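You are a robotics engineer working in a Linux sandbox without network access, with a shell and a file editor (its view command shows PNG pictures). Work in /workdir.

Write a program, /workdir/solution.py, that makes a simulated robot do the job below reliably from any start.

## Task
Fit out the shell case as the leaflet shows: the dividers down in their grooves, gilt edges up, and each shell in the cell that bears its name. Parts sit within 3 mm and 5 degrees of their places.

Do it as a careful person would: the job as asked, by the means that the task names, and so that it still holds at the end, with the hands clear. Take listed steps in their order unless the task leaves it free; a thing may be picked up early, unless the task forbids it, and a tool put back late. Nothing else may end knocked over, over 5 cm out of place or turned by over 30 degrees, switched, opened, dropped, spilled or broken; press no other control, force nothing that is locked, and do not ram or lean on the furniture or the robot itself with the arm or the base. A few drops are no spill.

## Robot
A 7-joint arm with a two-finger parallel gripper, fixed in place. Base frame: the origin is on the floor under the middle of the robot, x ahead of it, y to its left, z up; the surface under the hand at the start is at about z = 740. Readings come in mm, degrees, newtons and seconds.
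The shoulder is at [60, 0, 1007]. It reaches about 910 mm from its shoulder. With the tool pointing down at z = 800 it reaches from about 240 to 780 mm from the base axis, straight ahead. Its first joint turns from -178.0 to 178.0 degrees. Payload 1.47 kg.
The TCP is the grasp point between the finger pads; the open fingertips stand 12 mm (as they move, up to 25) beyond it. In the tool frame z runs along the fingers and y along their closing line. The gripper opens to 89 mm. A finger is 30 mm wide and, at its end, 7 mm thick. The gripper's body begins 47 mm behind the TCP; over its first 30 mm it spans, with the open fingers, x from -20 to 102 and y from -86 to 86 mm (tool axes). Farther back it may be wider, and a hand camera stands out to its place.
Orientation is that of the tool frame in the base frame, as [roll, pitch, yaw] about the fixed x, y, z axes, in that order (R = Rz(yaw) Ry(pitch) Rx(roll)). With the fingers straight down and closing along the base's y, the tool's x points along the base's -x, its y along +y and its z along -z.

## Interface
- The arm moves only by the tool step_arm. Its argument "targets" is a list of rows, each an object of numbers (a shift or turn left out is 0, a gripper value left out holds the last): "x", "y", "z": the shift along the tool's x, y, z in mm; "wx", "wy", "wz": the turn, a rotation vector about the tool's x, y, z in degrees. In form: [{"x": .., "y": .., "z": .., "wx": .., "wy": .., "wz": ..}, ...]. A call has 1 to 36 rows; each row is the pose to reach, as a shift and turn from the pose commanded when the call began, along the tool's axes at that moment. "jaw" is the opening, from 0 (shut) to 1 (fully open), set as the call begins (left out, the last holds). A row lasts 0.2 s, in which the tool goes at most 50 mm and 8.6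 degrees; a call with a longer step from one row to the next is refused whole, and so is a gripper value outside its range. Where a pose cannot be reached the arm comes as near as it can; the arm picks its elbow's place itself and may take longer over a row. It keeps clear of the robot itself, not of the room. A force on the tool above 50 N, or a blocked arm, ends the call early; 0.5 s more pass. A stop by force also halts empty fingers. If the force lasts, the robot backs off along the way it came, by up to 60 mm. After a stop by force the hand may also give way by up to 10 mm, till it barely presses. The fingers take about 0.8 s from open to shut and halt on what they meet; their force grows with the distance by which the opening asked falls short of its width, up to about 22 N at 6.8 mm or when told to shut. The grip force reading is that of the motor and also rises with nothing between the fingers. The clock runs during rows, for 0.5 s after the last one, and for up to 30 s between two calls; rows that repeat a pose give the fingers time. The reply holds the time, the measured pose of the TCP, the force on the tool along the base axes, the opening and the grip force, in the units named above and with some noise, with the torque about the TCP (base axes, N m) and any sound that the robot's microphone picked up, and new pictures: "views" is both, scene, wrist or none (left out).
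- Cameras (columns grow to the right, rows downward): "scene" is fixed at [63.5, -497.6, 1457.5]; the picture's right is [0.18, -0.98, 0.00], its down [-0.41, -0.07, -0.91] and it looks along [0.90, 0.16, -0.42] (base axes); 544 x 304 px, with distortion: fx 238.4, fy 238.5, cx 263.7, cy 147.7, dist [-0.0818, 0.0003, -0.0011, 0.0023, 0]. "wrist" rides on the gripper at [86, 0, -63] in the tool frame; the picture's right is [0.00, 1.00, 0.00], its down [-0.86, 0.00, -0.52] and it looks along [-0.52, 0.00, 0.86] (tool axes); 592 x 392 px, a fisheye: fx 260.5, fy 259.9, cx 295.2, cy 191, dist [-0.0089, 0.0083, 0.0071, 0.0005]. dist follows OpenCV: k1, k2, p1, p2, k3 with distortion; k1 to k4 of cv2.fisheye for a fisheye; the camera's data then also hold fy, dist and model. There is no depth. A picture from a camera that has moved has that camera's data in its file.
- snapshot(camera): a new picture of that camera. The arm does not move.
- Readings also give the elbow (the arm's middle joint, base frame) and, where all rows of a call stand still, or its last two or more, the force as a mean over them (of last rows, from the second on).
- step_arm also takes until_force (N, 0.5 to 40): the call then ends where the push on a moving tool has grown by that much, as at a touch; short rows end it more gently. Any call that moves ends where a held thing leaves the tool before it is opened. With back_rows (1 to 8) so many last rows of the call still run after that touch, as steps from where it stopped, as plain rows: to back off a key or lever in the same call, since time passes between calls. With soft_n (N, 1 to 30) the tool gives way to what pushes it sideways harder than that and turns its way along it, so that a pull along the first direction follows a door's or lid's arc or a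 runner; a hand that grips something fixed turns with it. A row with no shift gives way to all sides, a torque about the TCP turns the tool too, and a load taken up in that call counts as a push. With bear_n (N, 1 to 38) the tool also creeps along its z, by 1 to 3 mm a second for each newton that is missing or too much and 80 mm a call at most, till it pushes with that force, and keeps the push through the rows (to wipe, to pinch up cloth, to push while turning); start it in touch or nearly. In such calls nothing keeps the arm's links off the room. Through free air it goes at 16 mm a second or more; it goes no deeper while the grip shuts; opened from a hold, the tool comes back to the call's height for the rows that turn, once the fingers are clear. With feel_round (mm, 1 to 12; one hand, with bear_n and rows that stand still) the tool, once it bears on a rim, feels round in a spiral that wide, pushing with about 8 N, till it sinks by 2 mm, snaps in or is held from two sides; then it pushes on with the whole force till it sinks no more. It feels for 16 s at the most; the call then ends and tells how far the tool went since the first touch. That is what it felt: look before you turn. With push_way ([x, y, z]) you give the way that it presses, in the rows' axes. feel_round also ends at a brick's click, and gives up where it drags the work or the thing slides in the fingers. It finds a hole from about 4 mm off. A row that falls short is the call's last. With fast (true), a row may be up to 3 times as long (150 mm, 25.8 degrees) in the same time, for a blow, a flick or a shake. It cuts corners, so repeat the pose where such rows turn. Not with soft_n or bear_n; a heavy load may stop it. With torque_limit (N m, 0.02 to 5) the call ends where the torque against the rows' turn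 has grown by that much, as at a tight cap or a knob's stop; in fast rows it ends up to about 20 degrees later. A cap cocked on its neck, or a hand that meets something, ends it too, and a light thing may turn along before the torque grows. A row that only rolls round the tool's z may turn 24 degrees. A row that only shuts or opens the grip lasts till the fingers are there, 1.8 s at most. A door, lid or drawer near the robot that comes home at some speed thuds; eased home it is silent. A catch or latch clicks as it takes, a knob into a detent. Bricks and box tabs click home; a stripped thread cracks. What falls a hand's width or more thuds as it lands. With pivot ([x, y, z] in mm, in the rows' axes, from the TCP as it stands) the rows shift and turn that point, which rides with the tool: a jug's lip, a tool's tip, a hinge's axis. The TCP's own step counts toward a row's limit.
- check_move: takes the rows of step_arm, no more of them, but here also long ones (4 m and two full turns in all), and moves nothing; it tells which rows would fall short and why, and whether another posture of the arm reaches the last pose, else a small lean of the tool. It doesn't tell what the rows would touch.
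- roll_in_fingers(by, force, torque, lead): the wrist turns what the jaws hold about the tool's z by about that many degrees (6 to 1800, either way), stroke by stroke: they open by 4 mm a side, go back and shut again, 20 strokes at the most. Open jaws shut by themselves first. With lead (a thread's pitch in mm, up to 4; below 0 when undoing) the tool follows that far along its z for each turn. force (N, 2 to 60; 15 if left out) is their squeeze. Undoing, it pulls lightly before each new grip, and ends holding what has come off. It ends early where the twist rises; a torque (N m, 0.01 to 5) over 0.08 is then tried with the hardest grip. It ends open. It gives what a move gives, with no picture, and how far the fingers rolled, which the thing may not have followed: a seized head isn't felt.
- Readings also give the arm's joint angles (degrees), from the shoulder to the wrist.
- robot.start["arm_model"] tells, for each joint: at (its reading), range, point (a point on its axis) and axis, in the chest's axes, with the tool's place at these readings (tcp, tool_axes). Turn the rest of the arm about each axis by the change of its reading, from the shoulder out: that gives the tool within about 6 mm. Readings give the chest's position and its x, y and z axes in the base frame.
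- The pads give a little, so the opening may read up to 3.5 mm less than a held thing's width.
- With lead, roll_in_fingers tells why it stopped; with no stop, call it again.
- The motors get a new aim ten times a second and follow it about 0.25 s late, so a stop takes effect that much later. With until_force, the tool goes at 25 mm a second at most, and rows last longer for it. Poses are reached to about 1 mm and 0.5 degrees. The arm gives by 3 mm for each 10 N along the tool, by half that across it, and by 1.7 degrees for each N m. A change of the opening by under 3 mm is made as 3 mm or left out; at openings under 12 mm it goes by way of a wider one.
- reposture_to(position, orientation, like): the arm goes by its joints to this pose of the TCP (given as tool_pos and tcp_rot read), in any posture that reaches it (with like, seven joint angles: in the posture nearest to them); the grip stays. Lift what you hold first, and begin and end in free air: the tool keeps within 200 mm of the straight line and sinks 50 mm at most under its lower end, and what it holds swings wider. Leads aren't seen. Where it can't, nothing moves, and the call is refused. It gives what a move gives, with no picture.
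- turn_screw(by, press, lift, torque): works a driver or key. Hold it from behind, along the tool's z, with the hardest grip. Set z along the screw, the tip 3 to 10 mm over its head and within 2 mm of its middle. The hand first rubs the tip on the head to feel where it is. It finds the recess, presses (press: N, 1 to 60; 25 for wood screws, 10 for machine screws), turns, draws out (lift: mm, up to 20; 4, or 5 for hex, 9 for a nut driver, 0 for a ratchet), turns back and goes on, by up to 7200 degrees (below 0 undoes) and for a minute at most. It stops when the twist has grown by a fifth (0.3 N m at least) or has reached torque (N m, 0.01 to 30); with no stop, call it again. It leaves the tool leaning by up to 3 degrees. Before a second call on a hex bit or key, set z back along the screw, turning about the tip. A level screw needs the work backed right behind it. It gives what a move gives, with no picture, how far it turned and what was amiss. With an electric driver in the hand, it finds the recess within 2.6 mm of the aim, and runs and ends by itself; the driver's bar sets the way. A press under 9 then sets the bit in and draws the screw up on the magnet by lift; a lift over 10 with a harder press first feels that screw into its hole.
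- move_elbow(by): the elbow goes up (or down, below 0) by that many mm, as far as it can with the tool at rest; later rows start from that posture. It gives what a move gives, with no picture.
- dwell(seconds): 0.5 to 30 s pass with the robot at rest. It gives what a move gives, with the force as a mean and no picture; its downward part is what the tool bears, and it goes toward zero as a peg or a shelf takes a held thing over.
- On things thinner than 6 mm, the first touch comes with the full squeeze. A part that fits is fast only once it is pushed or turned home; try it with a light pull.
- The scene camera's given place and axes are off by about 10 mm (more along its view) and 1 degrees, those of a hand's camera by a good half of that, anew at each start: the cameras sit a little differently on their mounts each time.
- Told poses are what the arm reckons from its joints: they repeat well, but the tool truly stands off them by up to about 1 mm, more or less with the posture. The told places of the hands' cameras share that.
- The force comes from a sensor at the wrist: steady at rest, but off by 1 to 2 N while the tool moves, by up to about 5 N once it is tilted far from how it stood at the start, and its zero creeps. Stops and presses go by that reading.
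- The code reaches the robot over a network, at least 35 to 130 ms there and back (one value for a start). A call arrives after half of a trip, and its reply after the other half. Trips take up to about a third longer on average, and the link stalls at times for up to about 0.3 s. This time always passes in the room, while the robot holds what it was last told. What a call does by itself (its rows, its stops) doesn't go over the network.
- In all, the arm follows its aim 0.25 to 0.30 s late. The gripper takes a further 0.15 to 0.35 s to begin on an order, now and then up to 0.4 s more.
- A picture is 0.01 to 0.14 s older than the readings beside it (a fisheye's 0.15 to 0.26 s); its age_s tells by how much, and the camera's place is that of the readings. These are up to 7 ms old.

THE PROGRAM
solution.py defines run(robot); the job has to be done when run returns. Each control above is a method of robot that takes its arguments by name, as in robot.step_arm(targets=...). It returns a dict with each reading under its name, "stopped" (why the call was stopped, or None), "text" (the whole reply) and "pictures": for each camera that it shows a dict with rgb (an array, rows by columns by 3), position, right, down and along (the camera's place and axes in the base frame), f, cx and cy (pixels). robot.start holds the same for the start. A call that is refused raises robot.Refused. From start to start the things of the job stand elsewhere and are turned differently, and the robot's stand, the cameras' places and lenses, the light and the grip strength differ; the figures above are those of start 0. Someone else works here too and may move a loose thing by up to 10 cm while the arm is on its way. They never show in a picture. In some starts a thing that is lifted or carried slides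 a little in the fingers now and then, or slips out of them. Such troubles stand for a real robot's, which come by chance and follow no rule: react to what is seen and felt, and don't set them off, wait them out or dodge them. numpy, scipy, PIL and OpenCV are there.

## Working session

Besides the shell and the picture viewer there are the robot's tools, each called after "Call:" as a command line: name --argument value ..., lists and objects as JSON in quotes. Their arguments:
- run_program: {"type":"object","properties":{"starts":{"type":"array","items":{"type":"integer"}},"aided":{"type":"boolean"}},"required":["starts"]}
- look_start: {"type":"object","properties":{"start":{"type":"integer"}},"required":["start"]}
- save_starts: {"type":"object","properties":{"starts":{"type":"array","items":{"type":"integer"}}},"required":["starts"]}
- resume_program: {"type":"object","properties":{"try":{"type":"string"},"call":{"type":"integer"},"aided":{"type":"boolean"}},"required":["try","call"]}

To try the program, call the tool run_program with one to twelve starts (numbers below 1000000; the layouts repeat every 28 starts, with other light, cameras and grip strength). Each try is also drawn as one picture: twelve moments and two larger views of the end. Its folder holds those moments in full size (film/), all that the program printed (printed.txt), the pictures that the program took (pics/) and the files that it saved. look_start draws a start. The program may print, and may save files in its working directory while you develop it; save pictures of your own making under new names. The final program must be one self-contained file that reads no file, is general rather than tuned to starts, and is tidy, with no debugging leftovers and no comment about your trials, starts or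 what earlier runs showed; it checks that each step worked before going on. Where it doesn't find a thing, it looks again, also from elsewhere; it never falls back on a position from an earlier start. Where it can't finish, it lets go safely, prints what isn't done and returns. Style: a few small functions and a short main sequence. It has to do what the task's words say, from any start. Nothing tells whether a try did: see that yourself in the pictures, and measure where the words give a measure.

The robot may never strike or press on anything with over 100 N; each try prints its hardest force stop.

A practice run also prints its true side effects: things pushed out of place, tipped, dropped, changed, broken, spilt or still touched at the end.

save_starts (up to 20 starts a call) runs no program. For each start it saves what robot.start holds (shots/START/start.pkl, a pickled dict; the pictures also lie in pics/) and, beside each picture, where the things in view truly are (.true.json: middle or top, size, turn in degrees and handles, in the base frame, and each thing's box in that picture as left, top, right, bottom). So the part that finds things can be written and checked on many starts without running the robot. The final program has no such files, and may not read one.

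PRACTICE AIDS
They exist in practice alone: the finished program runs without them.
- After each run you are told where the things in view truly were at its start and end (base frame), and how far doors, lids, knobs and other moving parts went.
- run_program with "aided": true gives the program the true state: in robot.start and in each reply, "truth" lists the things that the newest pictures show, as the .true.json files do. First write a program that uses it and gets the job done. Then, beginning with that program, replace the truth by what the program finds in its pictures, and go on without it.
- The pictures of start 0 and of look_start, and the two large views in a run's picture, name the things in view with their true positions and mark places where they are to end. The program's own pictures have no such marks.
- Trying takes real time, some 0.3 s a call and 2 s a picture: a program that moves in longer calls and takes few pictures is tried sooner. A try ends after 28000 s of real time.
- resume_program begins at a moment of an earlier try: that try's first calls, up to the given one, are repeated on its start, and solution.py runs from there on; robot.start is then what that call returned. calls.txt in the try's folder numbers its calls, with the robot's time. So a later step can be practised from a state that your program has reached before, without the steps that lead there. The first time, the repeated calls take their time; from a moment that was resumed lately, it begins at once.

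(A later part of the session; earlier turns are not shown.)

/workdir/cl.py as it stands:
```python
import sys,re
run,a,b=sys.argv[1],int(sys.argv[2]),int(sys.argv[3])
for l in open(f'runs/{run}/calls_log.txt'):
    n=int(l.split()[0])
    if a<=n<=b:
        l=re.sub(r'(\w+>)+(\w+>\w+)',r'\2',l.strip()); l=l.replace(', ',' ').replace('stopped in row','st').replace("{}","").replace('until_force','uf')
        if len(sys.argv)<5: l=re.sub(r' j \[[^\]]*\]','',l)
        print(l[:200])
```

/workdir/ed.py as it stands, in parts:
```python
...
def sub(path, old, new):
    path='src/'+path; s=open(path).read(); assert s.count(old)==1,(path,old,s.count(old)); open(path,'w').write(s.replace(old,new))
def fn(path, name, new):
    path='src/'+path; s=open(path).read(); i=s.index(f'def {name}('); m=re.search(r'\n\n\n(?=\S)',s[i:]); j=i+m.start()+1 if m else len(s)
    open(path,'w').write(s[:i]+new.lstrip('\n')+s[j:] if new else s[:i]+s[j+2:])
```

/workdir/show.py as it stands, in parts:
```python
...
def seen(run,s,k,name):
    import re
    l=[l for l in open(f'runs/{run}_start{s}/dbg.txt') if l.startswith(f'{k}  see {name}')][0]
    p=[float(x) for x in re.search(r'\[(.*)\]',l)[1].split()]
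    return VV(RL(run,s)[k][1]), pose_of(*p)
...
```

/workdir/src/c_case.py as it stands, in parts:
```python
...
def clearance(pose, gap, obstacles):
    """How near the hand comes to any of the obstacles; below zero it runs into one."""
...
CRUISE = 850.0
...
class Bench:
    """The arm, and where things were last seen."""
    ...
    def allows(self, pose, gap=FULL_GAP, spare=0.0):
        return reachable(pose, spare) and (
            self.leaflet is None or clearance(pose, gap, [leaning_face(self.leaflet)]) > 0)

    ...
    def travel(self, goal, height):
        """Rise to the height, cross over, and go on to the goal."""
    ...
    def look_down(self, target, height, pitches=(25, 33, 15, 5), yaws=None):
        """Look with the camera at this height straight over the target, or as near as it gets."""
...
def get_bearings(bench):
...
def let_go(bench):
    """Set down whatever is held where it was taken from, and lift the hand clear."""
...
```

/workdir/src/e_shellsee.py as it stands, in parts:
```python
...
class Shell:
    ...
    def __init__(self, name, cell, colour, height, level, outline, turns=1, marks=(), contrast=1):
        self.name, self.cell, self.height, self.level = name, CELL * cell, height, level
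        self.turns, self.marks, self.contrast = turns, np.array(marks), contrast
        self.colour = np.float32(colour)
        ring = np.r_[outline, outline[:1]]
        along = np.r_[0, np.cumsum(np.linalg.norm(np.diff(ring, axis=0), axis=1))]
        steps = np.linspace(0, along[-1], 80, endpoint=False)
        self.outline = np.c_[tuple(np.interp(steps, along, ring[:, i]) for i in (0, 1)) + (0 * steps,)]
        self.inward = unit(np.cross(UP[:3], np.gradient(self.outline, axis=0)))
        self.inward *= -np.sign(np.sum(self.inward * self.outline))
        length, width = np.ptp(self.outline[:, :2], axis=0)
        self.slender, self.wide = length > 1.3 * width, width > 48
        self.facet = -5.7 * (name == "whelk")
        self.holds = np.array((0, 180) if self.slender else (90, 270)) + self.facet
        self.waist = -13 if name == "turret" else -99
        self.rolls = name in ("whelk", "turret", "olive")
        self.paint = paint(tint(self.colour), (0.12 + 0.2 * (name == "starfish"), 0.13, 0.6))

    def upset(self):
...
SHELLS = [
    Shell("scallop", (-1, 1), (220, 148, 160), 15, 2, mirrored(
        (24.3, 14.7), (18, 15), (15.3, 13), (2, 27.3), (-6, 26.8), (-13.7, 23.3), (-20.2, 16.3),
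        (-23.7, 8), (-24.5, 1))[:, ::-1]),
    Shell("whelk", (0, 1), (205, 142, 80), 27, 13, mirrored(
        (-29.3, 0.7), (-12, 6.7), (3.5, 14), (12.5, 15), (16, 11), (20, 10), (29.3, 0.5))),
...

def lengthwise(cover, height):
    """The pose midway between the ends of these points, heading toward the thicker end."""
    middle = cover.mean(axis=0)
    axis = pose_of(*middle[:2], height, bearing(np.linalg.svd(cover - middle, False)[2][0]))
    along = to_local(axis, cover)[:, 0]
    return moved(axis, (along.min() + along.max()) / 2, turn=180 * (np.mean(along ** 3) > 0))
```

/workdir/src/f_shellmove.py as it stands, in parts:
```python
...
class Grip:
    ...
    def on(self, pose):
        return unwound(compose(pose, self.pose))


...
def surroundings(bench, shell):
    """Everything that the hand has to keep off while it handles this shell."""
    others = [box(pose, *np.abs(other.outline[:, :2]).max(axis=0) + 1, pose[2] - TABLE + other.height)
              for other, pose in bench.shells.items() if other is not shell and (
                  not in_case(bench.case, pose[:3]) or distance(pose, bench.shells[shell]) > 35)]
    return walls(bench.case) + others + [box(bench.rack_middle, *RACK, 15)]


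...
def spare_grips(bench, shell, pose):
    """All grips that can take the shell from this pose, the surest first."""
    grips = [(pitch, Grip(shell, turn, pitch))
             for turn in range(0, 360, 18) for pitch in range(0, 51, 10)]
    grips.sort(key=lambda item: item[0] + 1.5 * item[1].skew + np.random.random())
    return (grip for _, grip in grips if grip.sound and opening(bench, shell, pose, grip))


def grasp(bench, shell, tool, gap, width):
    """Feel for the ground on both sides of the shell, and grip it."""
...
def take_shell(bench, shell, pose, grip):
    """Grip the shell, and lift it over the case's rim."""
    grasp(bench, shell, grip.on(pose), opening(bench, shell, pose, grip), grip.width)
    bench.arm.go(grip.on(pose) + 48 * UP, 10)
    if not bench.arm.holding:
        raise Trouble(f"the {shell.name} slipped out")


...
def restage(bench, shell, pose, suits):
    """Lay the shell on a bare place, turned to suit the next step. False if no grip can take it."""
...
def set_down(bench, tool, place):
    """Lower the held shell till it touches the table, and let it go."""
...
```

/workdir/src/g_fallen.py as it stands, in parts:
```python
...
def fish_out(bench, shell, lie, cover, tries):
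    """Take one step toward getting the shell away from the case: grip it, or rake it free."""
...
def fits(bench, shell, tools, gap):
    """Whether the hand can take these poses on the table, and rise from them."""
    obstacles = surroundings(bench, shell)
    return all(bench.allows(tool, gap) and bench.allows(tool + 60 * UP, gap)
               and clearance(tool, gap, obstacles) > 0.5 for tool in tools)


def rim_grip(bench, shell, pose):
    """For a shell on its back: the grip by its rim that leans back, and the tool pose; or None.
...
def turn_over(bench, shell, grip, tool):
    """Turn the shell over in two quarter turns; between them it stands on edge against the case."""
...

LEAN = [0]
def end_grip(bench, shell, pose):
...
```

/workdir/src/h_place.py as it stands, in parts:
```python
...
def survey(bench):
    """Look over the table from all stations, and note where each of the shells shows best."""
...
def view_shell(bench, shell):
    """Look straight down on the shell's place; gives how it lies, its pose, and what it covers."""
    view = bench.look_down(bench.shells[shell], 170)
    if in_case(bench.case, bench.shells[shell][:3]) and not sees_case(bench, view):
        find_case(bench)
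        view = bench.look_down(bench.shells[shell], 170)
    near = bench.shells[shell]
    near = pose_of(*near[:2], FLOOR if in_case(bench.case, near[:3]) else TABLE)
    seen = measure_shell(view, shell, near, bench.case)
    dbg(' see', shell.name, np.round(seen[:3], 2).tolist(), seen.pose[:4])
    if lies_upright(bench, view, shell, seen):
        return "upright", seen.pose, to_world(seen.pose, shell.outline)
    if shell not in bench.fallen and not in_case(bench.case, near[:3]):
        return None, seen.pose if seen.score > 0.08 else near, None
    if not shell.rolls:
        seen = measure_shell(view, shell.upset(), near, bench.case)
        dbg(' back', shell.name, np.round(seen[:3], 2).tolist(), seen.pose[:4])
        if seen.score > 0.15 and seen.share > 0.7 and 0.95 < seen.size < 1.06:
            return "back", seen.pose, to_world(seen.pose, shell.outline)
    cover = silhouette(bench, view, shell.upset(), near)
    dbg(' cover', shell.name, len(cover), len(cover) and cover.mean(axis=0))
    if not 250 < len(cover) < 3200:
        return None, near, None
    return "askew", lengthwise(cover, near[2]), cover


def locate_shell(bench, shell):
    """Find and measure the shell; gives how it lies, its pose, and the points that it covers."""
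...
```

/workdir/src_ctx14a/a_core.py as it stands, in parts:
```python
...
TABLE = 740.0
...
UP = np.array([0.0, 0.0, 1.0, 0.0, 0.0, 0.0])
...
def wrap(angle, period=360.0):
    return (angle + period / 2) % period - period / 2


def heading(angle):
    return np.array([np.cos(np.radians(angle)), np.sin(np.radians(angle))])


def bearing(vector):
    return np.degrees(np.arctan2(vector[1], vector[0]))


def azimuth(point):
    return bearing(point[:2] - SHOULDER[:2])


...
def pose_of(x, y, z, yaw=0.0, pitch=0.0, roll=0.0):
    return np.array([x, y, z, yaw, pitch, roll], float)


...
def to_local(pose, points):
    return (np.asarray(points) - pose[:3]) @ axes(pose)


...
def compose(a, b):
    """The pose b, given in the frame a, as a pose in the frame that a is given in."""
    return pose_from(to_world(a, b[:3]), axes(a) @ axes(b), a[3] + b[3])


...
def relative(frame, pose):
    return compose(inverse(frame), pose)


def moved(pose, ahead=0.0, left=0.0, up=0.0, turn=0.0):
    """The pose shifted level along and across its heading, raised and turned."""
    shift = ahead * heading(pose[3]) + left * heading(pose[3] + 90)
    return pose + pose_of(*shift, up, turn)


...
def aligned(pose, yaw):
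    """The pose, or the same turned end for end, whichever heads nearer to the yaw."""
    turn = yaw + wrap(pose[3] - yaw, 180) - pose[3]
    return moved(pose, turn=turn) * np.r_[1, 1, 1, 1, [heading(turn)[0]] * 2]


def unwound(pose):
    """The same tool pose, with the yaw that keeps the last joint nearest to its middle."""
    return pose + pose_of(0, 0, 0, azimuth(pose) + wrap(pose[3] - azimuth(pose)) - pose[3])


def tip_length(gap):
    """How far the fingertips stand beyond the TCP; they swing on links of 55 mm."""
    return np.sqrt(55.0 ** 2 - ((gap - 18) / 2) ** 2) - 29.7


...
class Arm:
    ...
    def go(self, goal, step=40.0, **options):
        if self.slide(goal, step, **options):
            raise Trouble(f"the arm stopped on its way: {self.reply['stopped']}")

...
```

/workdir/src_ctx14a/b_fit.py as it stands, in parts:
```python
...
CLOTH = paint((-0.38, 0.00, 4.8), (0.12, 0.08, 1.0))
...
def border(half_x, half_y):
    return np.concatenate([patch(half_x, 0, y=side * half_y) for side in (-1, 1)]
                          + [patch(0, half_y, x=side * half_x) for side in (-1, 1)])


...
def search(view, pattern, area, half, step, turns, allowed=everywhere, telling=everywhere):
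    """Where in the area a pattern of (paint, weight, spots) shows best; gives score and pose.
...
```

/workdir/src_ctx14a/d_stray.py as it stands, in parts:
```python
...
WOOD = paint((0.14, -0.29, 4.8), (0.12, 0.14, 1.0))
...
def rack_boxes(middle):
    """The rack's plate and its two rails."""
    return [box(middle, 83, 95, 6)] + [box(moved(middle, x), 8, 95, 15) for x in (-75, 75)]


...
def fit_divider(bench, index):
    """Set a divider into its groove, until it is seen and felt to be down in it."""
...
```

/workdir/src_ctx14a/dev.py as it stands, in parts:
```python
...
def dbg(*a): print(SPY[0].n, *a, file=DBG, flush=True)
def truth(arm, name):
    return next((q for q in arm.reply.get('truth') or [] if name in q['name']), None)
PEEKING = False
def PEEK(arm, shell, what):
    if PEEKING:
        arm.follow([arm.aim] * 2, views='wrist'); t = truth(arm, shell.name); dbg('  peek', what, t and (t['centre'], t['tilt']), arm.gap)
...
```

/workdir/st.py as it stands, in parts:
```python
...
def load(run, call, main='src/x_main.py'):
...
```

View /workdir/view/racks.png

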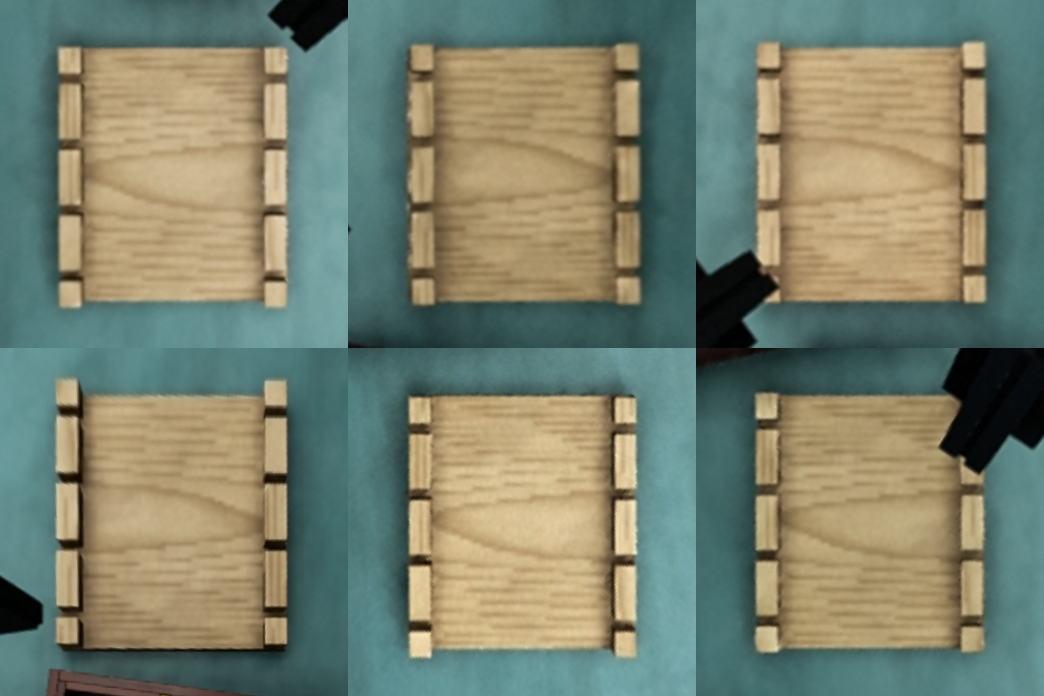

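```bash
cd /workdir && cat > e.py <<'E'
from ed import *
import re
s=open('src/g_fallen.py').read()
i=s.index('LEAN = [0]')
s=s[:i]+'''def find_rack(bench):
    """Look down on the empty rack and measure it, wherever it stands now."""
    pattern = [(WOOD, 0.6, border(80, 92)), (CLOTH, 0.4, border(88, 99))]
    for reach, step in ((130, 4), (14, 1)):
        near = np.r_[bench.rack_middle[:2], TABLE + 6, bench.rack_middle[3:]]
        score, rack = search(bench.look_down(near, 230 + reach / 2), pattern, near, (reach, reach),
                             step, step * np.arange(-6, 7))
        dbg('  rack', round(score, 2), relative(near, rack))
        bench.rack_middle = rack if score > 0.3 else near


def end_grip(shell, pose, pitch):
    """The tool pose that takes a slender shell by its ends; the finger at its point is the lower."""
    length, side = np.ptp(shell.outline[:, 0]), shell.point
    frame = moved(pose, up=15 * abs(heading(pitch)[1]), turn=90) + pose_of(0, 0, 0, 0, pitch)
    frame = compose(frame, pose_of(0, side * length / 2, 0, 0, 0, 6 * side * (pitch < 0)))
    return unwound(compose(frame, pose_of(4, -side * length / 2, tip_length(length))))


def ledges(bench, shell, pose):
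    """Grips and places to lay the shell on the rack, its point over the edge where a finger gets at it."""
    gap, rack = np.ptp(shell.outline[:, 0]) + 14, pose_of(*bench.rack_middle[:2], TABLE + 6, bench.rack_middle[3])
    around = surroundings(bench, shell)[:-1] + rack_boxes(rack)[1:]
    for grip in spare_grips(bench, shell, pose):
        for along, side in itertools.product((0, -20, 20, -40, 40), (1, -1)):
            place = moved(rack, along, side * (113 - gap / 2), turn=90 * side * shell.point)
            poses = (grip.on(place), grip.width + 8), (end_grip(shell, place, -10), gap)
            if not grip.skew and all(clearance(tool, width, around) > 1 and bench.allows(tool + up * UP, width)
                                     for tool, width in poses for up in (0, 50)):
                yield grip, place


def roll_over(bench, shell, pose):
    """Roll a slender shell by a fifth of a turn, always the same way. False if it cannot be taken."""
    arm, length = bench.arm, np.ptp(shell.outline[:, 0])
    find_rack(bench)
    grip, place = next(ledges(bench, shell, pose), (None, pose))
    ends = [pose_of(*spot[:2], TABLE + 25, azimuth(spot) + turn, 60)
            for spot in free_spots(bench, shell, pose) for turn in (90, -90, 65, -65, 115, -115)]
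    end = next((end for end in ends if fits(bench, shell, [end], length + 14)), None)
    start = end_grip(shell, place, -10 if grip else 0)
    dbg('  ledge', grip and relative(bench.rack_middle, place), end, start)
    if end is None or not (grip or fits(bench, shell, [start], length + 14)):
        return False
    if grip:
        take_shell(bench, shell, pose, grip)
        bench.travel(grip.on(place) + 42 * UP, 0)
        set_down(bench, grip.on(place), place)
        PEEK(arm, shell, 'ledge')
    grasp(bench, shell, start, length + 14, length - 5)
    arm.go(start + 45 * UP, 10)
    bench.travel(end + 25 * UP, 0)
    PEEK(arm, shell, 'over')
    set_down(bench, end, pose_of(*moved(end, 8)[:2], TABLE))
    return True


def right_shell(bench, shell, lie, pose):
    """Take one step toward having a fallen shell lie the right way up. False if there is none."""
    if lie != "back":
        return shell.rolls and roll_over(bench, shell, pose)
    way = rim_grip(bench, shell, pose)
    if way:
        turn_over(bench, shell, *way)
    return bool(way) or restage(bench, shell, pose, rim_grip)
'''
open('src/g_fallen.py','w').write(s)
sub('e_shellsee.py','''        self.rolls = name in ("whelk", "turret", "olive")
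''','''        self.rolls = name in ("whelk", "turret", "olive")
        self.point = -1 if name == "whelk" else 1
''')
fn('e_shellsee.py','lengthwise','''def lengthwise(cover, height):
    """The pose midway between the ends of these points, heading toward either."""
    middle = cover.mean(axis=0)
    axis = pose_of(*middle[:2], height, bearing(np.linalg.svd(cover - middle, False)[2][0]))
    along = to_local(axis, cover)[:, 0]
    return moved(axis, (along.min() + along.max()) / 2)
''')
sub('h_place.py','return "askew", lengthwise(cover, near[2]), cover','return "askew", aligned(lengthwise(cover, near[2]), seen.pose[3]), cover')
E
python e.py; cat > src/x_roll.py <<'E'


def run(robot):
    global PEEKING; PEEKING = True
    bench = Bench(robot); arm = bench.arm
    if 'STATE' not in globals():
        get_bearings(bench)
        for index in range(4): fit_divider(bench, index)
        bench.divided = True; survey(bench); dbg('SURVEYED')
    for shell in [s for s in SHELLS if s.rolls]:
        locate_shell(bench, shell); bench.fallen.add(shell)
        for k in range(7):
            try:
                lie, pose, cover = locate_shell(bench, shell)
                t = truth(arm, shell.name); dbg('LIE', shell.name, lie, t and (t['tilt'], t['centre']), 'err', t and to_local(pose, t['centre'])[:2], t and round(wrap(pose[3] - t['yaw'])))
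                if not right_shell(bench, shell, 'askew', pose):
                    dbg('no fit'); fish_out(bench, shell, 'askew', cover, 1)
            except Trouble as e:
                dbg('TROUBLE', e); let_go(bench)
E
./build.sh src/x_roll.py; python - <<'E'
from st import *
G,b=load('061_start0',225)
for n in ('whelk','turret','olive'):
    sh=G['S'][n]; p=G['pose_of'](500,0,746,0)
    t=G['end_grip'](sh,p,-10); L=np.ptp(sh.outline[:,0])
    print(n,t,[G['to_world'](t,[x,y*L/2,-G['tip_length'](L)]) for y in (-1,1) for x in (-15,15)])
    import time; t0=time.time()
    g=next(G['ledges'](b,sh,b.shells[sh]),None); print(g and (g[0].pose,g[1]),time.time()-t0)
E
```

```text
whelk [497.9   7.1 765.9  90.  -10.   -6. ] [array([529.2, -10.8, 750.5]), array([529.2,  18.7, 745.3]), array([471.1, -11.9, 744.5]), array([471.1,  17.7, 739.3])]Traceback (most recent call last):
  File "<stdin>", line 8, in <module>
KeyError: <Shell object at 0x7fb4391c4910>
```

```bash
cd /workdir && python - <<'E'
from ed import *
sub('g_fallen.py','up=15 * abs(heading(pitch)[1])','up=19 * abs(heading(pitch)[1])')
sub('g_fallen.py','6 * side * (pitch < 0)','5 * side * (pitch < 0)')
E
./build.sh src/x_roll.py; cat > rl.sh <<'E'
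for d in runs/$1_start*; do grep -E "LIE|took| roll|peek|TROUB|no fit|LOST|snatch|ledge" $d/dbg.txt | awk '{ if ($2=="LIE") {$2=""; gsub(/\[[0-9., -]*\]\)/,""); printf "\n%s |", $0} else if ($2=="took") printf " took w%s g%s gr%s |", $7,$11,$13; else if ($2=="ledge") printf " L %s |", ($3=="None"?"None":""); else if ($2=="peek") printf " %s %s %s %s |", $3,$6,$7,$8; else printf " %s |", substr($0,5,75) }'; echo; done
E
```

```text
(no output)
```

Call:
run_program --starts '[0,1]' --aided true

```text
start 0: the program ran to its end; ended at 2014 s after 1255 calls; force stops 0; side effects: none; picture: runs/069_start0/film.png
truly, at the start (base frame, mm): shell case middle [447.0, 204.0, 757.0], turned 93.0 degrees; long divider middle [521.0, 558.0, 760.0], turned -1.0 degrees; long divider middle [520.0, 510.0, 760.0], turned -1.0 degrees; short divider middle [520.0, 462.0, 760.0], turned -1.0 degrees; short divider middle [519.0, 414.0, 760.0], turned -1.0 degrees; small scallop shell middle [843.0, -110.0, 747.0], turned -37.0 degrees; small whelk shell middle [611.0, -14.0, 753.0], turned 163.0 degrees; small cockle shell middle [741.0, 58.0, 750.0], turned 2.0 degrees; small cowrie shell middle [509.0, -132.0, 750.0], turned -141.0 degrees; small red starfish middle [691.0, 239.0, 747.0], turned -73.0 degrees; small moon snail shell middle [670.0, -237.0, 750.0], turned 87.0 degrees; small turret shell middle [395.0, -1.0, 749.0], turned 177.0 degrees; small urchin shell middle [503.0, -210.0, 751.0], turned -119.0 degrees; small olive shell middle [399.0, -79.0, 750.0], turned 17.0 degrees; divider block middle [520.0, 486.0, 747.0], turned -1.0 degrees
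truly, at the end (base frame, mm): shell case middle [531.0, -55.0, 757.0], turned 68.0 degrees; long divider middle [499.0, -42.0, 760.0], turned 68.0 degrees; long divider middle [563.0, -68.0, 760.0], turned 68.0 degrees; short divider middle [546.0, -17.0, 760.0], turned 158.0 degrees; short divider middle [516.0, -93.0, 760.0], turned -22.0 degrees; small scallop shell middle [843.0, -110.0, 747.0], turned -37.0 degrees; small whelk shell middle [475.0, -187.0, 750.0], turned -22.0 degrees; small cockle shell middle [741.0, 58.0, 750.0], turned 2.0 degrees; small cowrie shell middle [511.0, -207.0, 750.0], turned -176.0 degrees; small red starfish middle [691.0, 239.0, 747.0], turned -73.0 degrees; small moon snail shell middle [670.0, -237.0, 750.0], turned 87.0 degrees; small turret shell middle [557.0, -338.0, 746.0], turned -26.0 degrees; small urchin shell middle [491.0, -240.0, 751.0], turned -106.0 degrees; small olive shell middle [375.0, -307.0, 750.0], turned -49.0 degrees

start 1: the program ran to its end; ended at 1835 s after 1106 calls; force stops 0; side effects: none; picture: runs/069_start1/film.png
truly, at the start (base frame, mm): shell case middle [568.0, 157.0, 757.0], turned 173.0 degrees; long divider middle [578.0, 493.0, 760.0], turned 4.0 degrees; long divider middle [582.0, 445.0, 760.0], turned 4.0 degrees; short divider middle [586.0, 397.0, 760.0], turned 4.0 degrees; short divider middle [589.0, 349.0, 760.0], turned 4.0 degrees; small scallop shell middle [540.0, -251.0, 747.0], turned -96.0 degrees; small whelk shell middle [715.0, -43.0, 753.0], turned 41.0 degrees; small cockle shell middle [380.0, -157.0, 750.0], turned -125.0 degrees; small cowrie shell middle [316.0, -18.0, 750.0], turned 74.0 degrees; small red starfish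 middle [756.0, 55.0, 747.0], turned 7.0 degrees; small moon snail shell middle [637.0, -19.0, 750.0], turned 155.0 degrees; small turret shell middle [642.0, -120.0, 749.0], turned 61.0 degrees; small urchin shell middle [319.0, 72.0, 751.0], turned 147.0 degrees; small olive shell middle [444.0, -80.0, 750.0], turned -148.0 degrees
truly, at the end (base frame, mm): shell case middle [567.0, 156.0, 757.0], turned 173.0 degrees; long divider middle [563.0, 121.0, 760.0], turned -7.0 degrees; long divider middle [572.0, 190.0, 760.0], turned -7.0 degrees; short divider middle [528.0, 161.0, 760.0], turned 83.0 degrees; short divider middle [608.0, 151.0, 760.0], turned 83.0 degrees; small scallop shell middle [540.0, -251.0, 747.0], turned -96.0 degrees; small whelk shell middle [475.0, -32.0, 750.0], turned -49.0 degrees; small cockle shell middle [380.0, -157.0, 750.0], turned -125.0 degrees; small cowrie shell middle [316.0, -18.0, 750.0], turned 74.0 degrees; small red starfish middle [756.0, 55.0, 747.0], turned 7.0 degrees; small moon snail shell middle [637.0, -19.0, 750.0], turned 155.0 degrees; small turret shell middle [369.0, 366.0, 746.0], turned -101.0 degrees; small urchin shell middle [319.0, 72.0, 751.0], turned 147.0 degrees; small olive shell middle [322.0, -304.0, 750.0], turned -61.0 degrees
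```

```bash
cd /workdir && sh rl.sh 069 | cut -c1-250
```

```text
314  whelk upright (0,  err [ 0.3 -0.3] 0 | L None | took w53.5 g57.5 gr0.7 | over 782.0], 60) 57.5 |
348  whelk askew (51,  err [-0.2 -1.6] 3 | L None | took w53.5 g57.5 gr0.7 | over 782.0], 111) 57.5 |
382  whelk askew (90,  err [-1.7 -0.8] 4 | L None | took w53.5 g47.2 gr0.8 | LOST 619.5 right_shell>roll_over [572.9 -31.4 792.1  92.3  -0.   -0.3] gap  | TROUBLE the arm stopped on its way: stopped in row 4: the held thing left t |
413  whelk askew (90,  err [-1.9 -1.5] 3 | L None | took w53.5 g47.2 gr1.2 | LOST 663.6 right_shell>roll_over [558.4 -32.1 785.5  83.9   0.2  -0.2] gap  | TROUBLE the arm stopped on its way: stopped in row 3: the held thing left t |
446  whelk askew (90,  err [-0.9 -1.1] 3 | L None | took w53.5 g46.3 gr1.2 | LOST 710.9 right_shell>roll_over [543.2 -33.  792.2  73.3  -0.1  -0.2] gap  | TROUBLE the arm stopped on its way: stopped in row 4: the held thing left t |
479  whelk askew (90,  err [-2.2 -1.2] 3 | L None | took w53.5 g47.6 gr1.0 | LOST 754.4 right_shell>roll_over [533.9 -35.1 788.   59.3  -0.3  -0.1] gap  | TROUBLE the arm stopped on its way: stopped in row 3: the held thing left t |
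512  whelk askew (90,  err [-1.1 -1.6] 2 | L None | took w53.5 g47.2 gr1.1 | LOST 796.9 right_shell>roll_over [522.9 -34.1 785.8  48.3  -0.    0.1] gap  | TROUBLE the arm stopped on its way: stopped in row 3: the held thing left t |
544  turret upright (0,  err [-0.6 0.1] 1 | L  | took w17.4 g16.8 gr0.2 | ledge 755.0], 0) 24.4 | took w58.0 g60.8 gr1.0 | over 779.0], 70) 59.2 |
594  turret askew (90,  err [ 2. -1.] -3 | L  | took w17.4 g17.6 gr0.2 | ledge 752.0], 90) 25.2 | took w58.0 g62.9 gr1.1 | over 779.0], 160) 62.0 |
643  turret upright (171,  err [ 0.6 -0.4] 0 | L  | took w17.4 g16.8 gr-0.1 | ledge 752.0], 171) 24.8 | took w58.0 g52.8 gr1.4 | TROUBLE the arm stopped on its way: None |
703  turret askew (134,  err [ 1.5 -0.9] -3 | L  | took w17.4 g18.3 gr0.1 | ledge 752.0], 134) 26.0 | took w58.0 g61.6 gr1.3 | over 781.0], 153) 60.3 |
764  turret askew (90,  err [2.8 1.4] 3 | L  | took w17.4 g17.6 gr-0.1 | ledge 752.0], 90) 25.6 | took w58.0 g62.9 gr1.4 | over 780.0], 20) 62.9 |
813  turret upright (0,  err [-0.2 0.5] 0 | L  | took w17.4 g16.8 gr-0.1 | ledge 755.0], 0) 23.7 | took w58.0 g60.3 gr1.2 | over 778.0], 69) 59.2 |
863  turret askew (90,  err [ 2. -0.9] -3 | L  | took w17.4 g17.6 gr-0.1 | ledge 752.0], 90) 25.2 | took w58.0 g62.9 gr1.2 | over 778.0], 160) 62.9 |
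926  olive upright (0,  err [ 0.2 -0.8] 0 | L None | no fit |   snatch olive tips -4 short 0.1 gap 59 least 35 got 50.8 True [ 0.4 -0.9   |
962  olive upright (0,  err [0.2 0.1] 0 | L  | took w21.8 g20.0 gr0.1 | ledge 756.0], 0) 28.0 | took w46.6 g50.8 gr-0.1 | over 778.0], 70) 50.8 |
1012  olive askew (56,  err [ 0.6 -0.4] 1 | L  | took w21.8 g21.6 gr0.0 | ledge 757.0], 56) 28.8 | took w46.6 g50.0 gr0.1 | over 778.0], 126) 50.0 |
1061  olive askew (135,  err [ 1.2 -0.2] 1 | L  | took w21.8 g20.9 gr-0.3 | ledge 756.0], 135) 29.3 | took w46.6 g50.4 gr-0.1 | over 780.0], 154) 50.4 |
1112  olive askew (178,  err [0. 0.2] 0 | L  | took w21.8 g20.0 gr0.1 | ledge 755.0], 178) 28.0 | took w46.6 g50.8 gr-0.2 | over 778.0], 109) 50.0 |
1160  olive askew (90,  err [0.7 0.9] 0 | L  | took w21.8 g19.6 gr-0.1 | ledge 756.0], 90) 27.2 | took w46.6 g50.8 gr0.1 | over 778.0], 20) 49.6 |
1212  olive upright (0,  err [ 0.4 -0.5] 0 | L  | took w21.8 g20.0 gr0.1 | ledge 756.0], 0) 28.0 | took w46.6 g50.8 gr-0.2 | over 779.0], 70) 50.8 |

240  whelk upright (0,  err [-0.1 0.4] 0 | L None | took w53.5 g57.7 gr1.0 | over 782.0], 60) 57.7 |
278  whelk askew (90,  err [-1.4 -0.9] 2 | L None | took w53.5 g48.4 gr1.0 | LOST 478.3 right_shell>roll_over [533.  -38.9 788.6  79.3  -0.3  -0.2] gap  | TROUBLE the arm stopped on its way: stopped in row 4: the held thing left t |
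303  whelk askew (90,  err [-0.9 -0.9] 2 | L None | took w53.5 g49.3 gr1.0 | LOST 519.6 right_shell>roll_over [526.4 -39.3 787.7  72.7  -0.   -0.4] gap  | TROUBLE the arm stopped on its way: stopped in row 3: the held thing left t |
336  whelk askew (90,  err [-0.8 -0.6] 3 | L None | took w53.5 g49.3 gr1.0 | LOST 565.4 right_shell>roll_over [516.8 -37.6 789.3  70.1  -0.   -0.4] gap  | TROUBLE the arm stopped on its way: stopped in row 4: the held thing left t |
363  whelk askew (90,  err [-1.4 -0.5] 1 | L None | took w53.5 g49.6 gr1.0 | LOST 603.3 right_shell>roll_over [511.9 -38.7 789.   63.2  -0.1  -0.1] gap  | TROUBLE the arm stopped on its way: stopped in row 4: the held thing left t |
394  whelk askew (90,  err [-1.2 -1.3] 3 | L None | took w53.5 g49.6 gr0.9 | LOST 649.0 right_shell>roll_over [503.7 -38.3 788.   57.6  -0.2  -0.1] gap  | TROUBLE the arm stopped on its way: stopped in row 4: the held thing left t |
427  whelk askew (90,  err [-1.4 -0.9] 2 | L None | took w53.5 g50.1 gr0.9 | LOST 694.1 right_shell>roll_over [489.6 -32.2 788.2  50.5   0.1  -0.1] gap  | TROUBLE the arm stopped on its way: stopped in row 4: the held thing left t |
465  turret upright (0,  err [-0. -0.2] 0 | L  | took w17.4 g16.5 gr0.2 | ledge 755.0], 0) 24.4 | took w58.0 g59.9 gr1.3 | over 778.0], 70) 58.8 |
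514  turret askew (90,  err [ 0.7 -1. ] -3 | L  | took w17.4 g17.1 gr0.3 | ledge 752.0], 90) 25.2 | took w58.0 g63.3 gr1.6 | over 777.0], 160) 63.3 |
562  turret upright (171,  err [0. 0.7] 0 | L  | took w17.4 g16.8 gr0.2 | ledge 752.0], 171) 24.4 | took w58.0 g61.6 gr1.6 | over 777.0], 110) 61.6 |
612  turret askew (134,  err [1.9 0.8] 4 | L  | took w17.4 g18.8 gr0.1 | ledge 752.0], 134) 27.2 | took w58.0 g61.9 gr1.4 | over 780.0], 65) 61.9 |
661  turret askew (90,  err [1.8 0.6] 3 | L  | took w17.4 g17.6 gr0.3 | ledge 752.0], 90) 25.2 | TROUBLE the fingers did not get the turret |
697  turret askew (171,  err [2.1 0.2] -1 | L None | no fit |   snatch turret tips 10 short 0.1 gap 31 least 1 got 18.8 True [ 0.6 -0.1 - |
728  turret upright (171,  err [0.1 0.1] 0 | L  | took w17.4 g17.1 gr0.1 | ledge 752.0], 171) 25.5 | took w58.0 g53.2 gr1.5 | over 781.0], 107) 53.2 |
780  olive upright (0,  err [0.4 0.3] 0 | L  | took w21.8 g19.9 gr0.1 | ledge 756.0], 0) 28.0 | took w46.6 g50.7 gr0.0 | over 778.0], 68) 50.7 |
825  olive askew (56,  err [-0. -0.3] 1 | L  | took w21.8 g21.6 gr0.2 | ledge 757.0], 56) 30.0 | took w46.6 g50.7 gr0.3 | over 779.0], 126) 50.7 |
870  olive askew (135,  err [ 1. -0.6] 0 | L  | took w21.8 g20.7 gr0.1 | ledge 756.0], 135) 28.8 | took w46.6 g50.7 gr0.3 | over 778.0], 154) 50.7 |
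917  olive askew (178,  err [ 0.2 -0.3] -1 | L  | took w21.8 g19.9 gr0.0 | ledge 755.0], 178) 28.0 | took w46.6 g50.1 gr0.1 | over 777.0], 109) 50.1 |
968  olive askew (90,  err [-0.3 1. ] -1 | L  | took w21.8 g19.6 gr0.1 | ledge 756.0], 90) 27.2 | took w46.6 g50.7 gr0.3 | over 778.0], 20) 50.7 |
1017  olive upright (0,  err [0.4 0.4] 0 | L  | took w21.8 g19.9 gr0.1 | ledge 756.0], 0) 28.0 | took w46.6 g50.7 gr-0.2 | over 778.0], 70) 50.7 |
1066  olive askew (56,  err [ 1. -0.1] 0 | L  | took w21.8 g21.6 gr-0.1 | ledge 757.0], 56) 30.0 | took w46.6 g50.4 gr-0.2 | over 778.0], 127) 50.4 |
```

```bash
cd /workdir && sed -n '/^643 /,/^703 /p' runs/069_start0/dbg.txt | cut -c1-200; python cl.py 069_start0 660 700 j | cut -c1-220
```

```text
643  see turret [0.67, 0.92, 0.97] [618.4 -41.6 740.    2. ]
643 LIE turret upright (171, [619.0, -42.0, 746.0]) err [ 0.6 -0.4] 0
646   rack 0.71 [ 2.  2.  0.  0. -0.  0.]
650   rack 0.74 [-2. -2.  0.  0. -0.  0.]
654   ledge [ 0.  74.5  0.  90.  -0.   0. ] [ 611.5  -97.2  765.  -100.    60.     0. ] [526.5 409.5 766.   -2.  -10.    5. ]
661   took turret pitch 0 w 17.4 open 30.4 gap 16.8 ground -0.1 [0.2, -0.7, 1.0]
668   peek ledge ([519.0, 412.0, 752.0], 171) 24.8
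676 TILT small turret shell [519.0, 412.0, 764.0] -92.0 145
676   took turret pitch -10 w 58.0 open 77.0 gap 52.8 ground 1.4 [-0.2, -0.3, 2.8]
678 TILT small turret shell [608.0, -44.0, 789.0] -154.0 113
678 TROUBLE the arm stopped on its way: None
681 TILT small turret shell [616.0, -104.0, 746.0] -177.0 134
689  see turret [0.0, 0.49, 0.75] [590.9 -16.3 740.  444.2]
689  cover turret 0 0
700   spot turret 0.7 [ 619. -103.]
703  see turret [0.77, 0.68, 0.97] [ 616.  -104.3  740.   182.5]
660 998.4 take_shell>grasp [620.6 -41.1 764.9 1.9 -0.1 0.0] e [0.2 0.5 0.0 -0.1] F [0.3 -1.0 0.1] [0.16 0.05 -0.01] g 30.0 0.0 j [-3 34 -1 106 1 40 -7] 
661 1000.0 close_on>open_to [620.7 -41.1 765.2 1.9 -0.0 0.0] e [0.3 0.5 0.3 -0.1] F [0.2 -0.7 1.0] [0.13 0.0 0.0] g 16.8 15.5 j [-3 33 -1 106 1 40 -7] {'jaw': 0.09441106596859244}
662 1001.5 roll_over>take_shell [620.7 -41.0 813.2 1.9 -0.1 0.0] e [0.3 0.6 -0.1 -0.1] F [0.4 -0.8 0.0] [0.12 0.07 -0.01] g 16.8 16.0 j [-3 28 -1 105 1 46 -7] 
663 1004.5 roll_over>travel [520.0 408.9 813.4 -91.7 0.1 0.1] e [0.6 -0.5 0.1 0.3] F [0.8 -0.9 0.1] [0.13 0.09 -0.01] g 16.8 15.4 j [48 38 -8 90 6 53 130] 
664 1007.7 set_down>feel_down [518.5 409.5 775.9 -92.1 -0.1 -0.1] e [-0.9 0.1 -0.4 -0.1] F [0.1 -0.9 0.3] [0.14 0.03 0.0] g 16.8 15.8 j [48 41 -8 91 7 48 130] {'uf': 3.0}
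665 1009.6 set_down>feel_down [518.8 409.6 771.2 -92.1 -0.1 0.0] e [-0.6 0.2 2.9 -0.1] F [0.0 -0.9 1.0] [0.1 0.06 -0.01] g 16.8 16.1 j [48 42 -8 91 7 48 130] {'uf': 3.0} st 6: the force on the tool ch
666 1010.8 set_down>open_to [518.8 409.6 771.1 -92.1 -0.1 -0.1] e [-0.6 0.2 -0.1 -0.1] F [0.1 -0.8 0.3] [0.12 0.02 0.0] g 24.8 0.0 j [48 42 -8 91 7 48 130] {'jaw': 0.2786516853932584}
667 1012.2 set_down>withdraw [518.4 409.3 813.8 -92.1 -0.1 0.0] e [-1.0 -0.1 -0.2 -0.1] F [0.1 -0.4 0.0] [0.07 0.01 -0.01] g 24.8 0.2 j [48 38 -8 90 7 53 130] 
668 1013.2 roll_over>PEEK [518.5 409.4 813.5 -92.1 -0.1 -0.1] e [-0.6 0.1 -0.4 -0.1] F [0.1 -0.4 0.2] [0.07 0.03 -0.01] g 24.8 0.1 j [48 38 -8 90 7 53 130] 
669 1014.9 grasp>open_to [518.5 409.4 813.5 -92.1 -0.1 -0.1] e [-0.6 0.1 -0.4 -0.1] F [0.0 -0.6 0.1] [0.1 0.01 -0.01] g 76.4 0.0 j [48 38 -8 90 7 53 130] {'jaw': 0.8647191415728773}
670 1015.7 grasp>travel [518.5 409.4 813.5 -92.1 -0.1 -0.1] e [-0.6 0.1 -0.5 -0.1] F [0.0 -0.6 0.2] [0.1 0.01 -0.01] g 76.4 0.0 j [48 38 -8 90 7 53 130] 
671 1019.2 grasp>travel [525.7 410.1 814.3 -2.1 -10.0 5.3] e [-0.8 0.6 0.3 -0.1] F [0.5 -1.0 0.1] [0.15 0.07 -0.02] g 76.4 0.1 j [28 43 13 82 2 60 40] 
672 1020.1 grasp>travel [526.0 409.7 801.5 -2.1 -10.0 5.2] e [-0.5 0.2 0.5 -0.1] F [0.1 -0.8 0.0] [0.14 0.02 -0.02] g 76.4 0.2 j [28 44 13 83 2 59 40] 
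673 1023.1 grasp>feel_down [526.0 410.2 765.8 -2.1 -10.0 5.2] e [-0.5 0.7 -0.5 -0.1] F [0.3 -1.2 0.2] [0.19 0.04 -0.02] g 76.4 0.0 j [29 47 13 83 1 55 39] {'uf': 3.0}
674 1024.8 grasp>feel_down [526.4 409.8 762.7 -1.9 -9.9 4.9] e [-0.1 0.3 4.4 0.1] F [0.1 -1.2 0.7] [0.14 0.03 -0.03] g 76.4 0.1 j [29 48 12 83 1 55 39] {'uf': 3.0} st 6: the force on the tool changed 
675 1025.6 roll_over>grasp [526.3 409.9 766.7 -1.9 -9.9 5.0] e [-0.2 0.4 -0.4 0.1] F [0.2 -1.0 0.1] [0.15 0.03 -0.02] g 76.4 0.1 j [29 47 13 83 1 55 39] 
676 1027.7 close_on>open_to [526.9 409.5 767.9 -1.8 -9.8 5.3] e [0.4 0.0 0.8 0.2] F [-0.2 -0.3 2.8] [0.25 -0.02 -0.01] g 52.8 20.3 j [29 47 13 83 1 55 39] {'jaw': 0.5501123999998436}
677 1029.3 right_shell>roll_over [526.0 409.3 811.3 -1.9 -9.9 5.0] e [-0.5 -0.2 0.3 0.1] F [0.3 -0.9 -0.1] [0.16 0.05 -0.03] g 52.8 20.5 j [28 43 13 82 2 60 40] 
678 1033.8 roll_over>travel [606.0 -43.9 797.7 -91.2 53.4 0.3] e [2.2 7.3 5.8 -0.1] F [-3.7 9.5 12.3] [0.12 0.4 -0.34] g 52.8 21.3 j [44 47 -38 101 -30 57 124] 
679 1034.8 let_go>travel [603.9 -50.5 843.7 -91.2 53.6 0.6] e [-2.1 -6.6 -6.3 0.0] F [0.2 0.0 -0.1] [-0.01 -0.06 -0.02] g 52.8 21.2 j [46 41 -40 103 -32 60 122] 
680 1038.8 let_go>feel_down [604.2 -50.4 799.4 -91.2 53.6 0.6] e [0.3 0.1 15.5 -0.0] F [0.3 -0.4 0.6] [0.02 -0.01 -0.06] g 52.8 21.0 j [45 46 -39 103 -30 56 124] {'uf': 3.0} st 17: the force on the to
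681 1040.2 let_go>open_to [604.2 -50.4 799.4 -91.2 53.6 0.6] e [0.3 0.1 0.0 -0.0] F [0.6 -0.4 0.3] [0.05 -0.03 -0.06] g 57.5 0.0 j [45 46 -39 103 -30 56 124] {'jaw': 0.649438202247191}
682 1041.1 let_go>withdraw [604.4 -50.0 814.2 -91.1 53.6 0.6] e [0.5 0.5 0.2 0.1] F [0.3 -0.4 0.2] [0.04 -0.06 -0.03] g 57.5 0.0 j [45 45 -39 103 -31 58 124] 
683 1042.9 locate_shell>open_to [604.4 -50.0 814.2 -91.1 53.6 0.6] e [0.4 0.4 0.1 0.1] F [0.3 -0.2 0.0] [-0.01 -0.05 -0.03] g 88.8 0.1 j [45 45 -39 103 -31 58 124] {'jaw': 1.0}
684 1043.7 look_from>travel [603.6 -50.1 850.1 -91.1 53.5 0.6] e [-0.4 0.2 0.1 0.1] F [0.3 -0.3 0.1] [0.02 -0.06 -0.04] g 88.8 0.0 j [47 40 -41 104 -32 60 122] 
685 1046.4 look_from>travel [588.3 -50.1 893.3 -69.7 21.9 0.4] e [0.8 -1.3 -0.7 0.0] F [0.2 -0.6 0.1] [0.08 0.0 0.0] g 88.8 0.1 j [34 14 -34 119 -19 43 83] 
686 1048.4 look_from>travel [554.5 -47.1 874.1 -26.5 12.3 0.1] e [0.2 -1.3 -0.5 0.3] F [0.6 -0.5 0.6] [0.08 0.11 -0.02] g 88.8 0.1 j [23 6 -27 131 -3 32 25] 
687 1049.8 look_from>travel [538.3 -45.0 848.8 -5.2 15.2 0.1] e [0.6 -0.8 -1.2 0.1] F [0.3 -1.3 0.2] [0.18 0.07 0.01] g 88.8 0.1 j [19 5 -24 139 5 22 -4] 
688 1051.3 look_from>travel [538.2 -45.0 827.0 -5.4 15.2 0.1] e [0.5 -0.8 0.1 -0.1] F [0.4 -0.6 0.2] [0.1 0.08 0.0] g 88.8 0.0 j [18 8 -23 139 9 18 -7] 
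689 1052.3 look_from>look [538.0 -45.1 826.9 -5.4 15.1 0.1] e [0.1 -0.6 -0.0 -0.1] F [0.4 -0.8 0.2] [0.12 0.09 0.0] g 88.8 0.0 j [18 8 -23 139 9 18 -7] 
690 1053.2 look_from>travel [537.5 -44.8 849.7 -5.4 15.2 0.1] e [-0.4 -0.3 -0.3 -0.1] F [0.2 -0.8 0.4] [0.11 0.06 0.0] g 88.8 0.1 j [19 5 -24 139 5 22 -4] 
691 1054.0 look_from>travel [541.5 -44.7 881.4 -5.4 8.9 -0.2] e [-0.2 0.1 -0.3 -0.1] F [0.6 -0.7 0.5] [0.12 0.12 0.0] g 88.8 0.0 j [19 4 -24 131 2 37 -1] 
692 1054.8 look_from>travel [548.9 -45.2 914.8 -5.1 11.3 0.1] e [-0.4 0.2 -0.1 0.2] F [0.1 -0.8 0.3] [0.12 0.05 -0.01] g 88.8 0.1 j [19 0 -24 129 0 39 0] 
693 1055.9 look_from>travel [553.9 -45.3 906.8 -5.2 24.9 -0.1] e [0.8 0.4 0.2 0.1] F [0.4 -0.9 0.1] [0.12 0.08 0.01] g 88.8 0.1 j [18 -3 -24 141 -4 17 3] 
694 1056.9 look_from>look [554.0 -45.4 906.8 -5.2 24.9 -0.1] e [0.7 0.2 0.2 0.1] F [0.3 -0.8 0.3] [0.1 0.08 0.01] g 88.8 0.1 j [18 -3 -24 141 -4 17 3] 
695 1058.1 look_from>travel [451.5 7.9 901.8 3.0 22.6 -0.1] e [-0.3 -0.0 0.1 -0.0] F [0.5 -0.8 0.0] [0.1 0.11 0.0] g 88.8 0.0 j [16 -23 -17 159 -15 21 8] 
696 1059.4 look_from>travel [371.0 99.7 891.9 19.7 17.3 -0.4] e [-0.7 -0.5 0.1 0.1] F [0.4 -0.8 0.1] [0.12 0.1 0.01] g 88.8 0.2 j [28 -36 -12 167 -13 31 7] 
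697 1060.5 look_from>travel [386.9 173.3 886.3 28.1 15.0 -0.3] e [-0.4 0.0 -0.6 0.2] F [0.1 -0.6 0.2] [0.1 0.06 0.0] g 88.8 0.0 j [37 -22 -10 158 -8 29 6] 
698 1061.5 look_from>look [386.9 173.3 886.2 28.0 15.0 -0.2] e [-0.3 0.0 -0.5 0.0] F [0.2 -0.7 0.1] [0.11 0.05 -0.01] g 88.8 0.0 j [37 -22 -10 158 -8 29 6] 
699 1063.0 look_from>travel [449.4 71.6 886.5 10.8 14.8 0.1] e [0.0 -1.1 -0.4 0.2] F [0.5 -1.1 -0.3] [0.15 0.11 0.01] g 88.8 0.1 j [27 -17 -17 153 -9 29 6] 
700 1063.9 look_from>look [449.1 72.1 886.6 10.9 14.9 -0.1] e [-0.3 -0.3 -0.2 0.3] F [0.2 -1.1 -0.1] [0.15 0.05 0.01] g 88.8 0.0 j [26 -17 -17 153 -10 28 7] 
```

```bash
cd /workdir && python - <<'E'
from ed import *
sub('g_fallen.py','up=19 * abs(heading(pitch)[1])','up=17 * abs(heading(pitch)[1])')
sub('g_fallen.py','pose_of(4, -side','pose_of(2, -side')
sub('g_fallen.py','5 * side * (pitch < 0)','4.5 * side * (pitch < 0)')
sub('g_fallen.py','if not grip.skew and all(','if grip.skew < 9 and all(')
sub('g_fallen.py','end_grip(shell, place, -10)','end_grip(shell, place, -9)')
sub('g_fallen.py','-10 if grip else 0','-9 if grip else 0')
sub('g_fallen.py','azimuth(spot) + turn, 60)','azimuth(spot) + turn, 61)')
sub('g_fallen.py','length + 14, length - 5)','length + 14, length)')
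sub('g_fallen.py','bench.travel(end + 25 * UP, 0)','bench.travel(end + 25 * UP, CRUISE)')
sub('g_fallen.py','bench.travel(grip.on(place) + 42 * UP, 0)','bench.travel(grip.on(place) + 42 * UP, CRUISE)')
E
sed -i 's/for k in range(7)/for k in range(8 if shell.name != "olive" else 0)/' src/x_roll.py; ./build.sh src/x_roll.py
```

```text
(no output)
```

Call:
run_program --starts '[0,1]' --aided true

```text
start 0: the program ran to its end; ended at 1842 s after 1113 calls; force stops 0; side effects: none; picture: runs/070_start0/film.png
truly, at the start (base frame, mm): shell case middle [447.0, 204.0, 757.0], turned 93.0 degrees; long divider middle [521.0, 558.0, 760.0], turned -1.0 degrees; long divider middle [520.0, 510.0, 760.0], turned -1.0 degrees; short divider middle [520.0, 462.0, 760.0], turned -1.0 degrees; short divider middle [519.0, 414.0, 760.0], turned -1.0 degrees; small scallop shell middle [843.0, -110.0, 747.0], turned -37.0 degrees; small whelk shell middle [611.0, -14.0, 753.0], turned 163.0 degrees; small cockle shell middle [741.0, 58.0, 750.0], turned 2.0 degrees; small cowrie shell middle [509.0, -132.0, 750.0], turned -141.0 degrees; small red starfish middle [691.0, 239.0, 747.0], turned -73.0 degrees; small moon snail shell middle [670.0, -237.0, 750.0], turned 87.0 degrees; small turret shell middle [395.0, -1.0, 749.0], turned 177.0 degrees; small urchin shell middle [503.0, -210.0, 751.0], turned -119.0 degrees; small olive shell middle [399.0, -79.0, 750.0], turned 17.0 degrees; divider block middle [520.0, 486.0, 747.0], turned -1.0 degrees
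truly, at the end (base frame, mm): shell case middle [447.0, 204.0, 757.0], turned 93.0 degrees; long divider middle [412.0, 203.0, 760.0], turned 93.0 degrees; long divider middle [481.0, 206.0, 760.0], turned 93.0 degrees; short divider middle [444.0, 245.0, 760.0], turned -177.0 degrees; short divider middle [450.0, 164.0, 760.0], turned 3.0 degrees; small scallop shell middle [843.0, -110.0, 747.0], turned -37.0 degrees; small whelk shell middle [653.0, -121.0, 750.0], turned 163.0 degrees; small cockle shell middle [741.0, 58.0, 750.0], turned 2.0 degrees; small cowrie shell middle [509.0, -133.0, 750.0], turned -141.0 degrees; small red starfish middle [691.0, 239.0, 747.0], turned -73.0 degrees; small moon snail shell middle [670.0, -237.0, 750.0], turned 87.0 degrees; small turret shell middle [524.0, -46.0, 746.0], turned -166.0 degrees; small urchin shell middle [503.0, -210.0, 751.0], turned -119.0 degrees; small olive shell middle [399.0, -79.0, 750.0], turned 17.0 degrees

start 1: the program ran to its end; ended at 1860 s after 1076 calls; force stops 0; side effects: none; picture: runs/070_start1/film.png
truly, at the start (base frame, mm): shell case middle [568.0, 157.0, 757.0], turned 173.0 degrees; long divider middle [578.0, 493.0, 760.0], turned 4.0 degrees; long divider middle [582.0, 445.0, 760.0], turned 4.0 degrees; short divider middle [586.0, 397.0, 760.0], turned 4.0 degrees; short divider middle [589.0, 349.0, 760.0], turned 4.0 degrees; small scallop shell middle [540.0, -251.0, 747.0], turned -96.0 degrees; small whelk shell middle [715.0, -43.0, 753.0], turned 41.0 degrees; small cockle shell middle [380.0, -157.0, 750.0], turned -125.0 degrees; small cowrie shell middle [316.0, -18.0, 750.0], turned 74.0 degrees; small red starfish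 middle [756.0, 55.0, 747.0], turned 7.0 degrees; small moon snail shell middle [637.0, -19.0, 750.0], turned 155.0 degrees; small turret shell middle [642.0, -120.0, 749.0], turned 61.0 degrees; small urchin shell middle [319.0, 72.0, 751.0], turned 147.0 degrees; small olive shell middle [444.0, -80.0, 750.0], turned -148.0 degrees
truly, at the end (base frame, mm): shell case middle [568.0, 157.0, 757.0], turned 173.0 degrees; long divider middle [563.0, 123.0, 760.0], turned -7.0 degrees; long divider middle [572.0, 192.0, 760.0], turned -7.0 degrees; short divider middle [528.0, 162.0, 760.0], turned 83.0 degrees; short divider middle [608.0, 152.0, 760.0], turned 83.0 degrees; small scallop shell middle [540.0, -251.0, 747.0], turned -96.0 degrees; small whelk shell middle [524.0, -121.0, 753.0], turned -56.0 degrees; small cockle shell middle [380.0, -157.0, 750.0], turned -125.0 degrees; small cowrie shell middle [316.0, -18.0, 750.0], turned 74.0 degrees; small red starfish middle [756.0, 55.0, 747.0], turned 7.0 degrees; small moon snail shell middle [637.0, -19.0, 750.0], turned 155.0 degrees; small turret shell middle [655.0, -101.0, 746.0], turned 7.0 degrees; small urchin shell middle [319.0, 72.0, 751.0], turned 147.0 degrees; small olive shell middle [444.0, -80.0, 750.0], turned -148.0 degrees
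```

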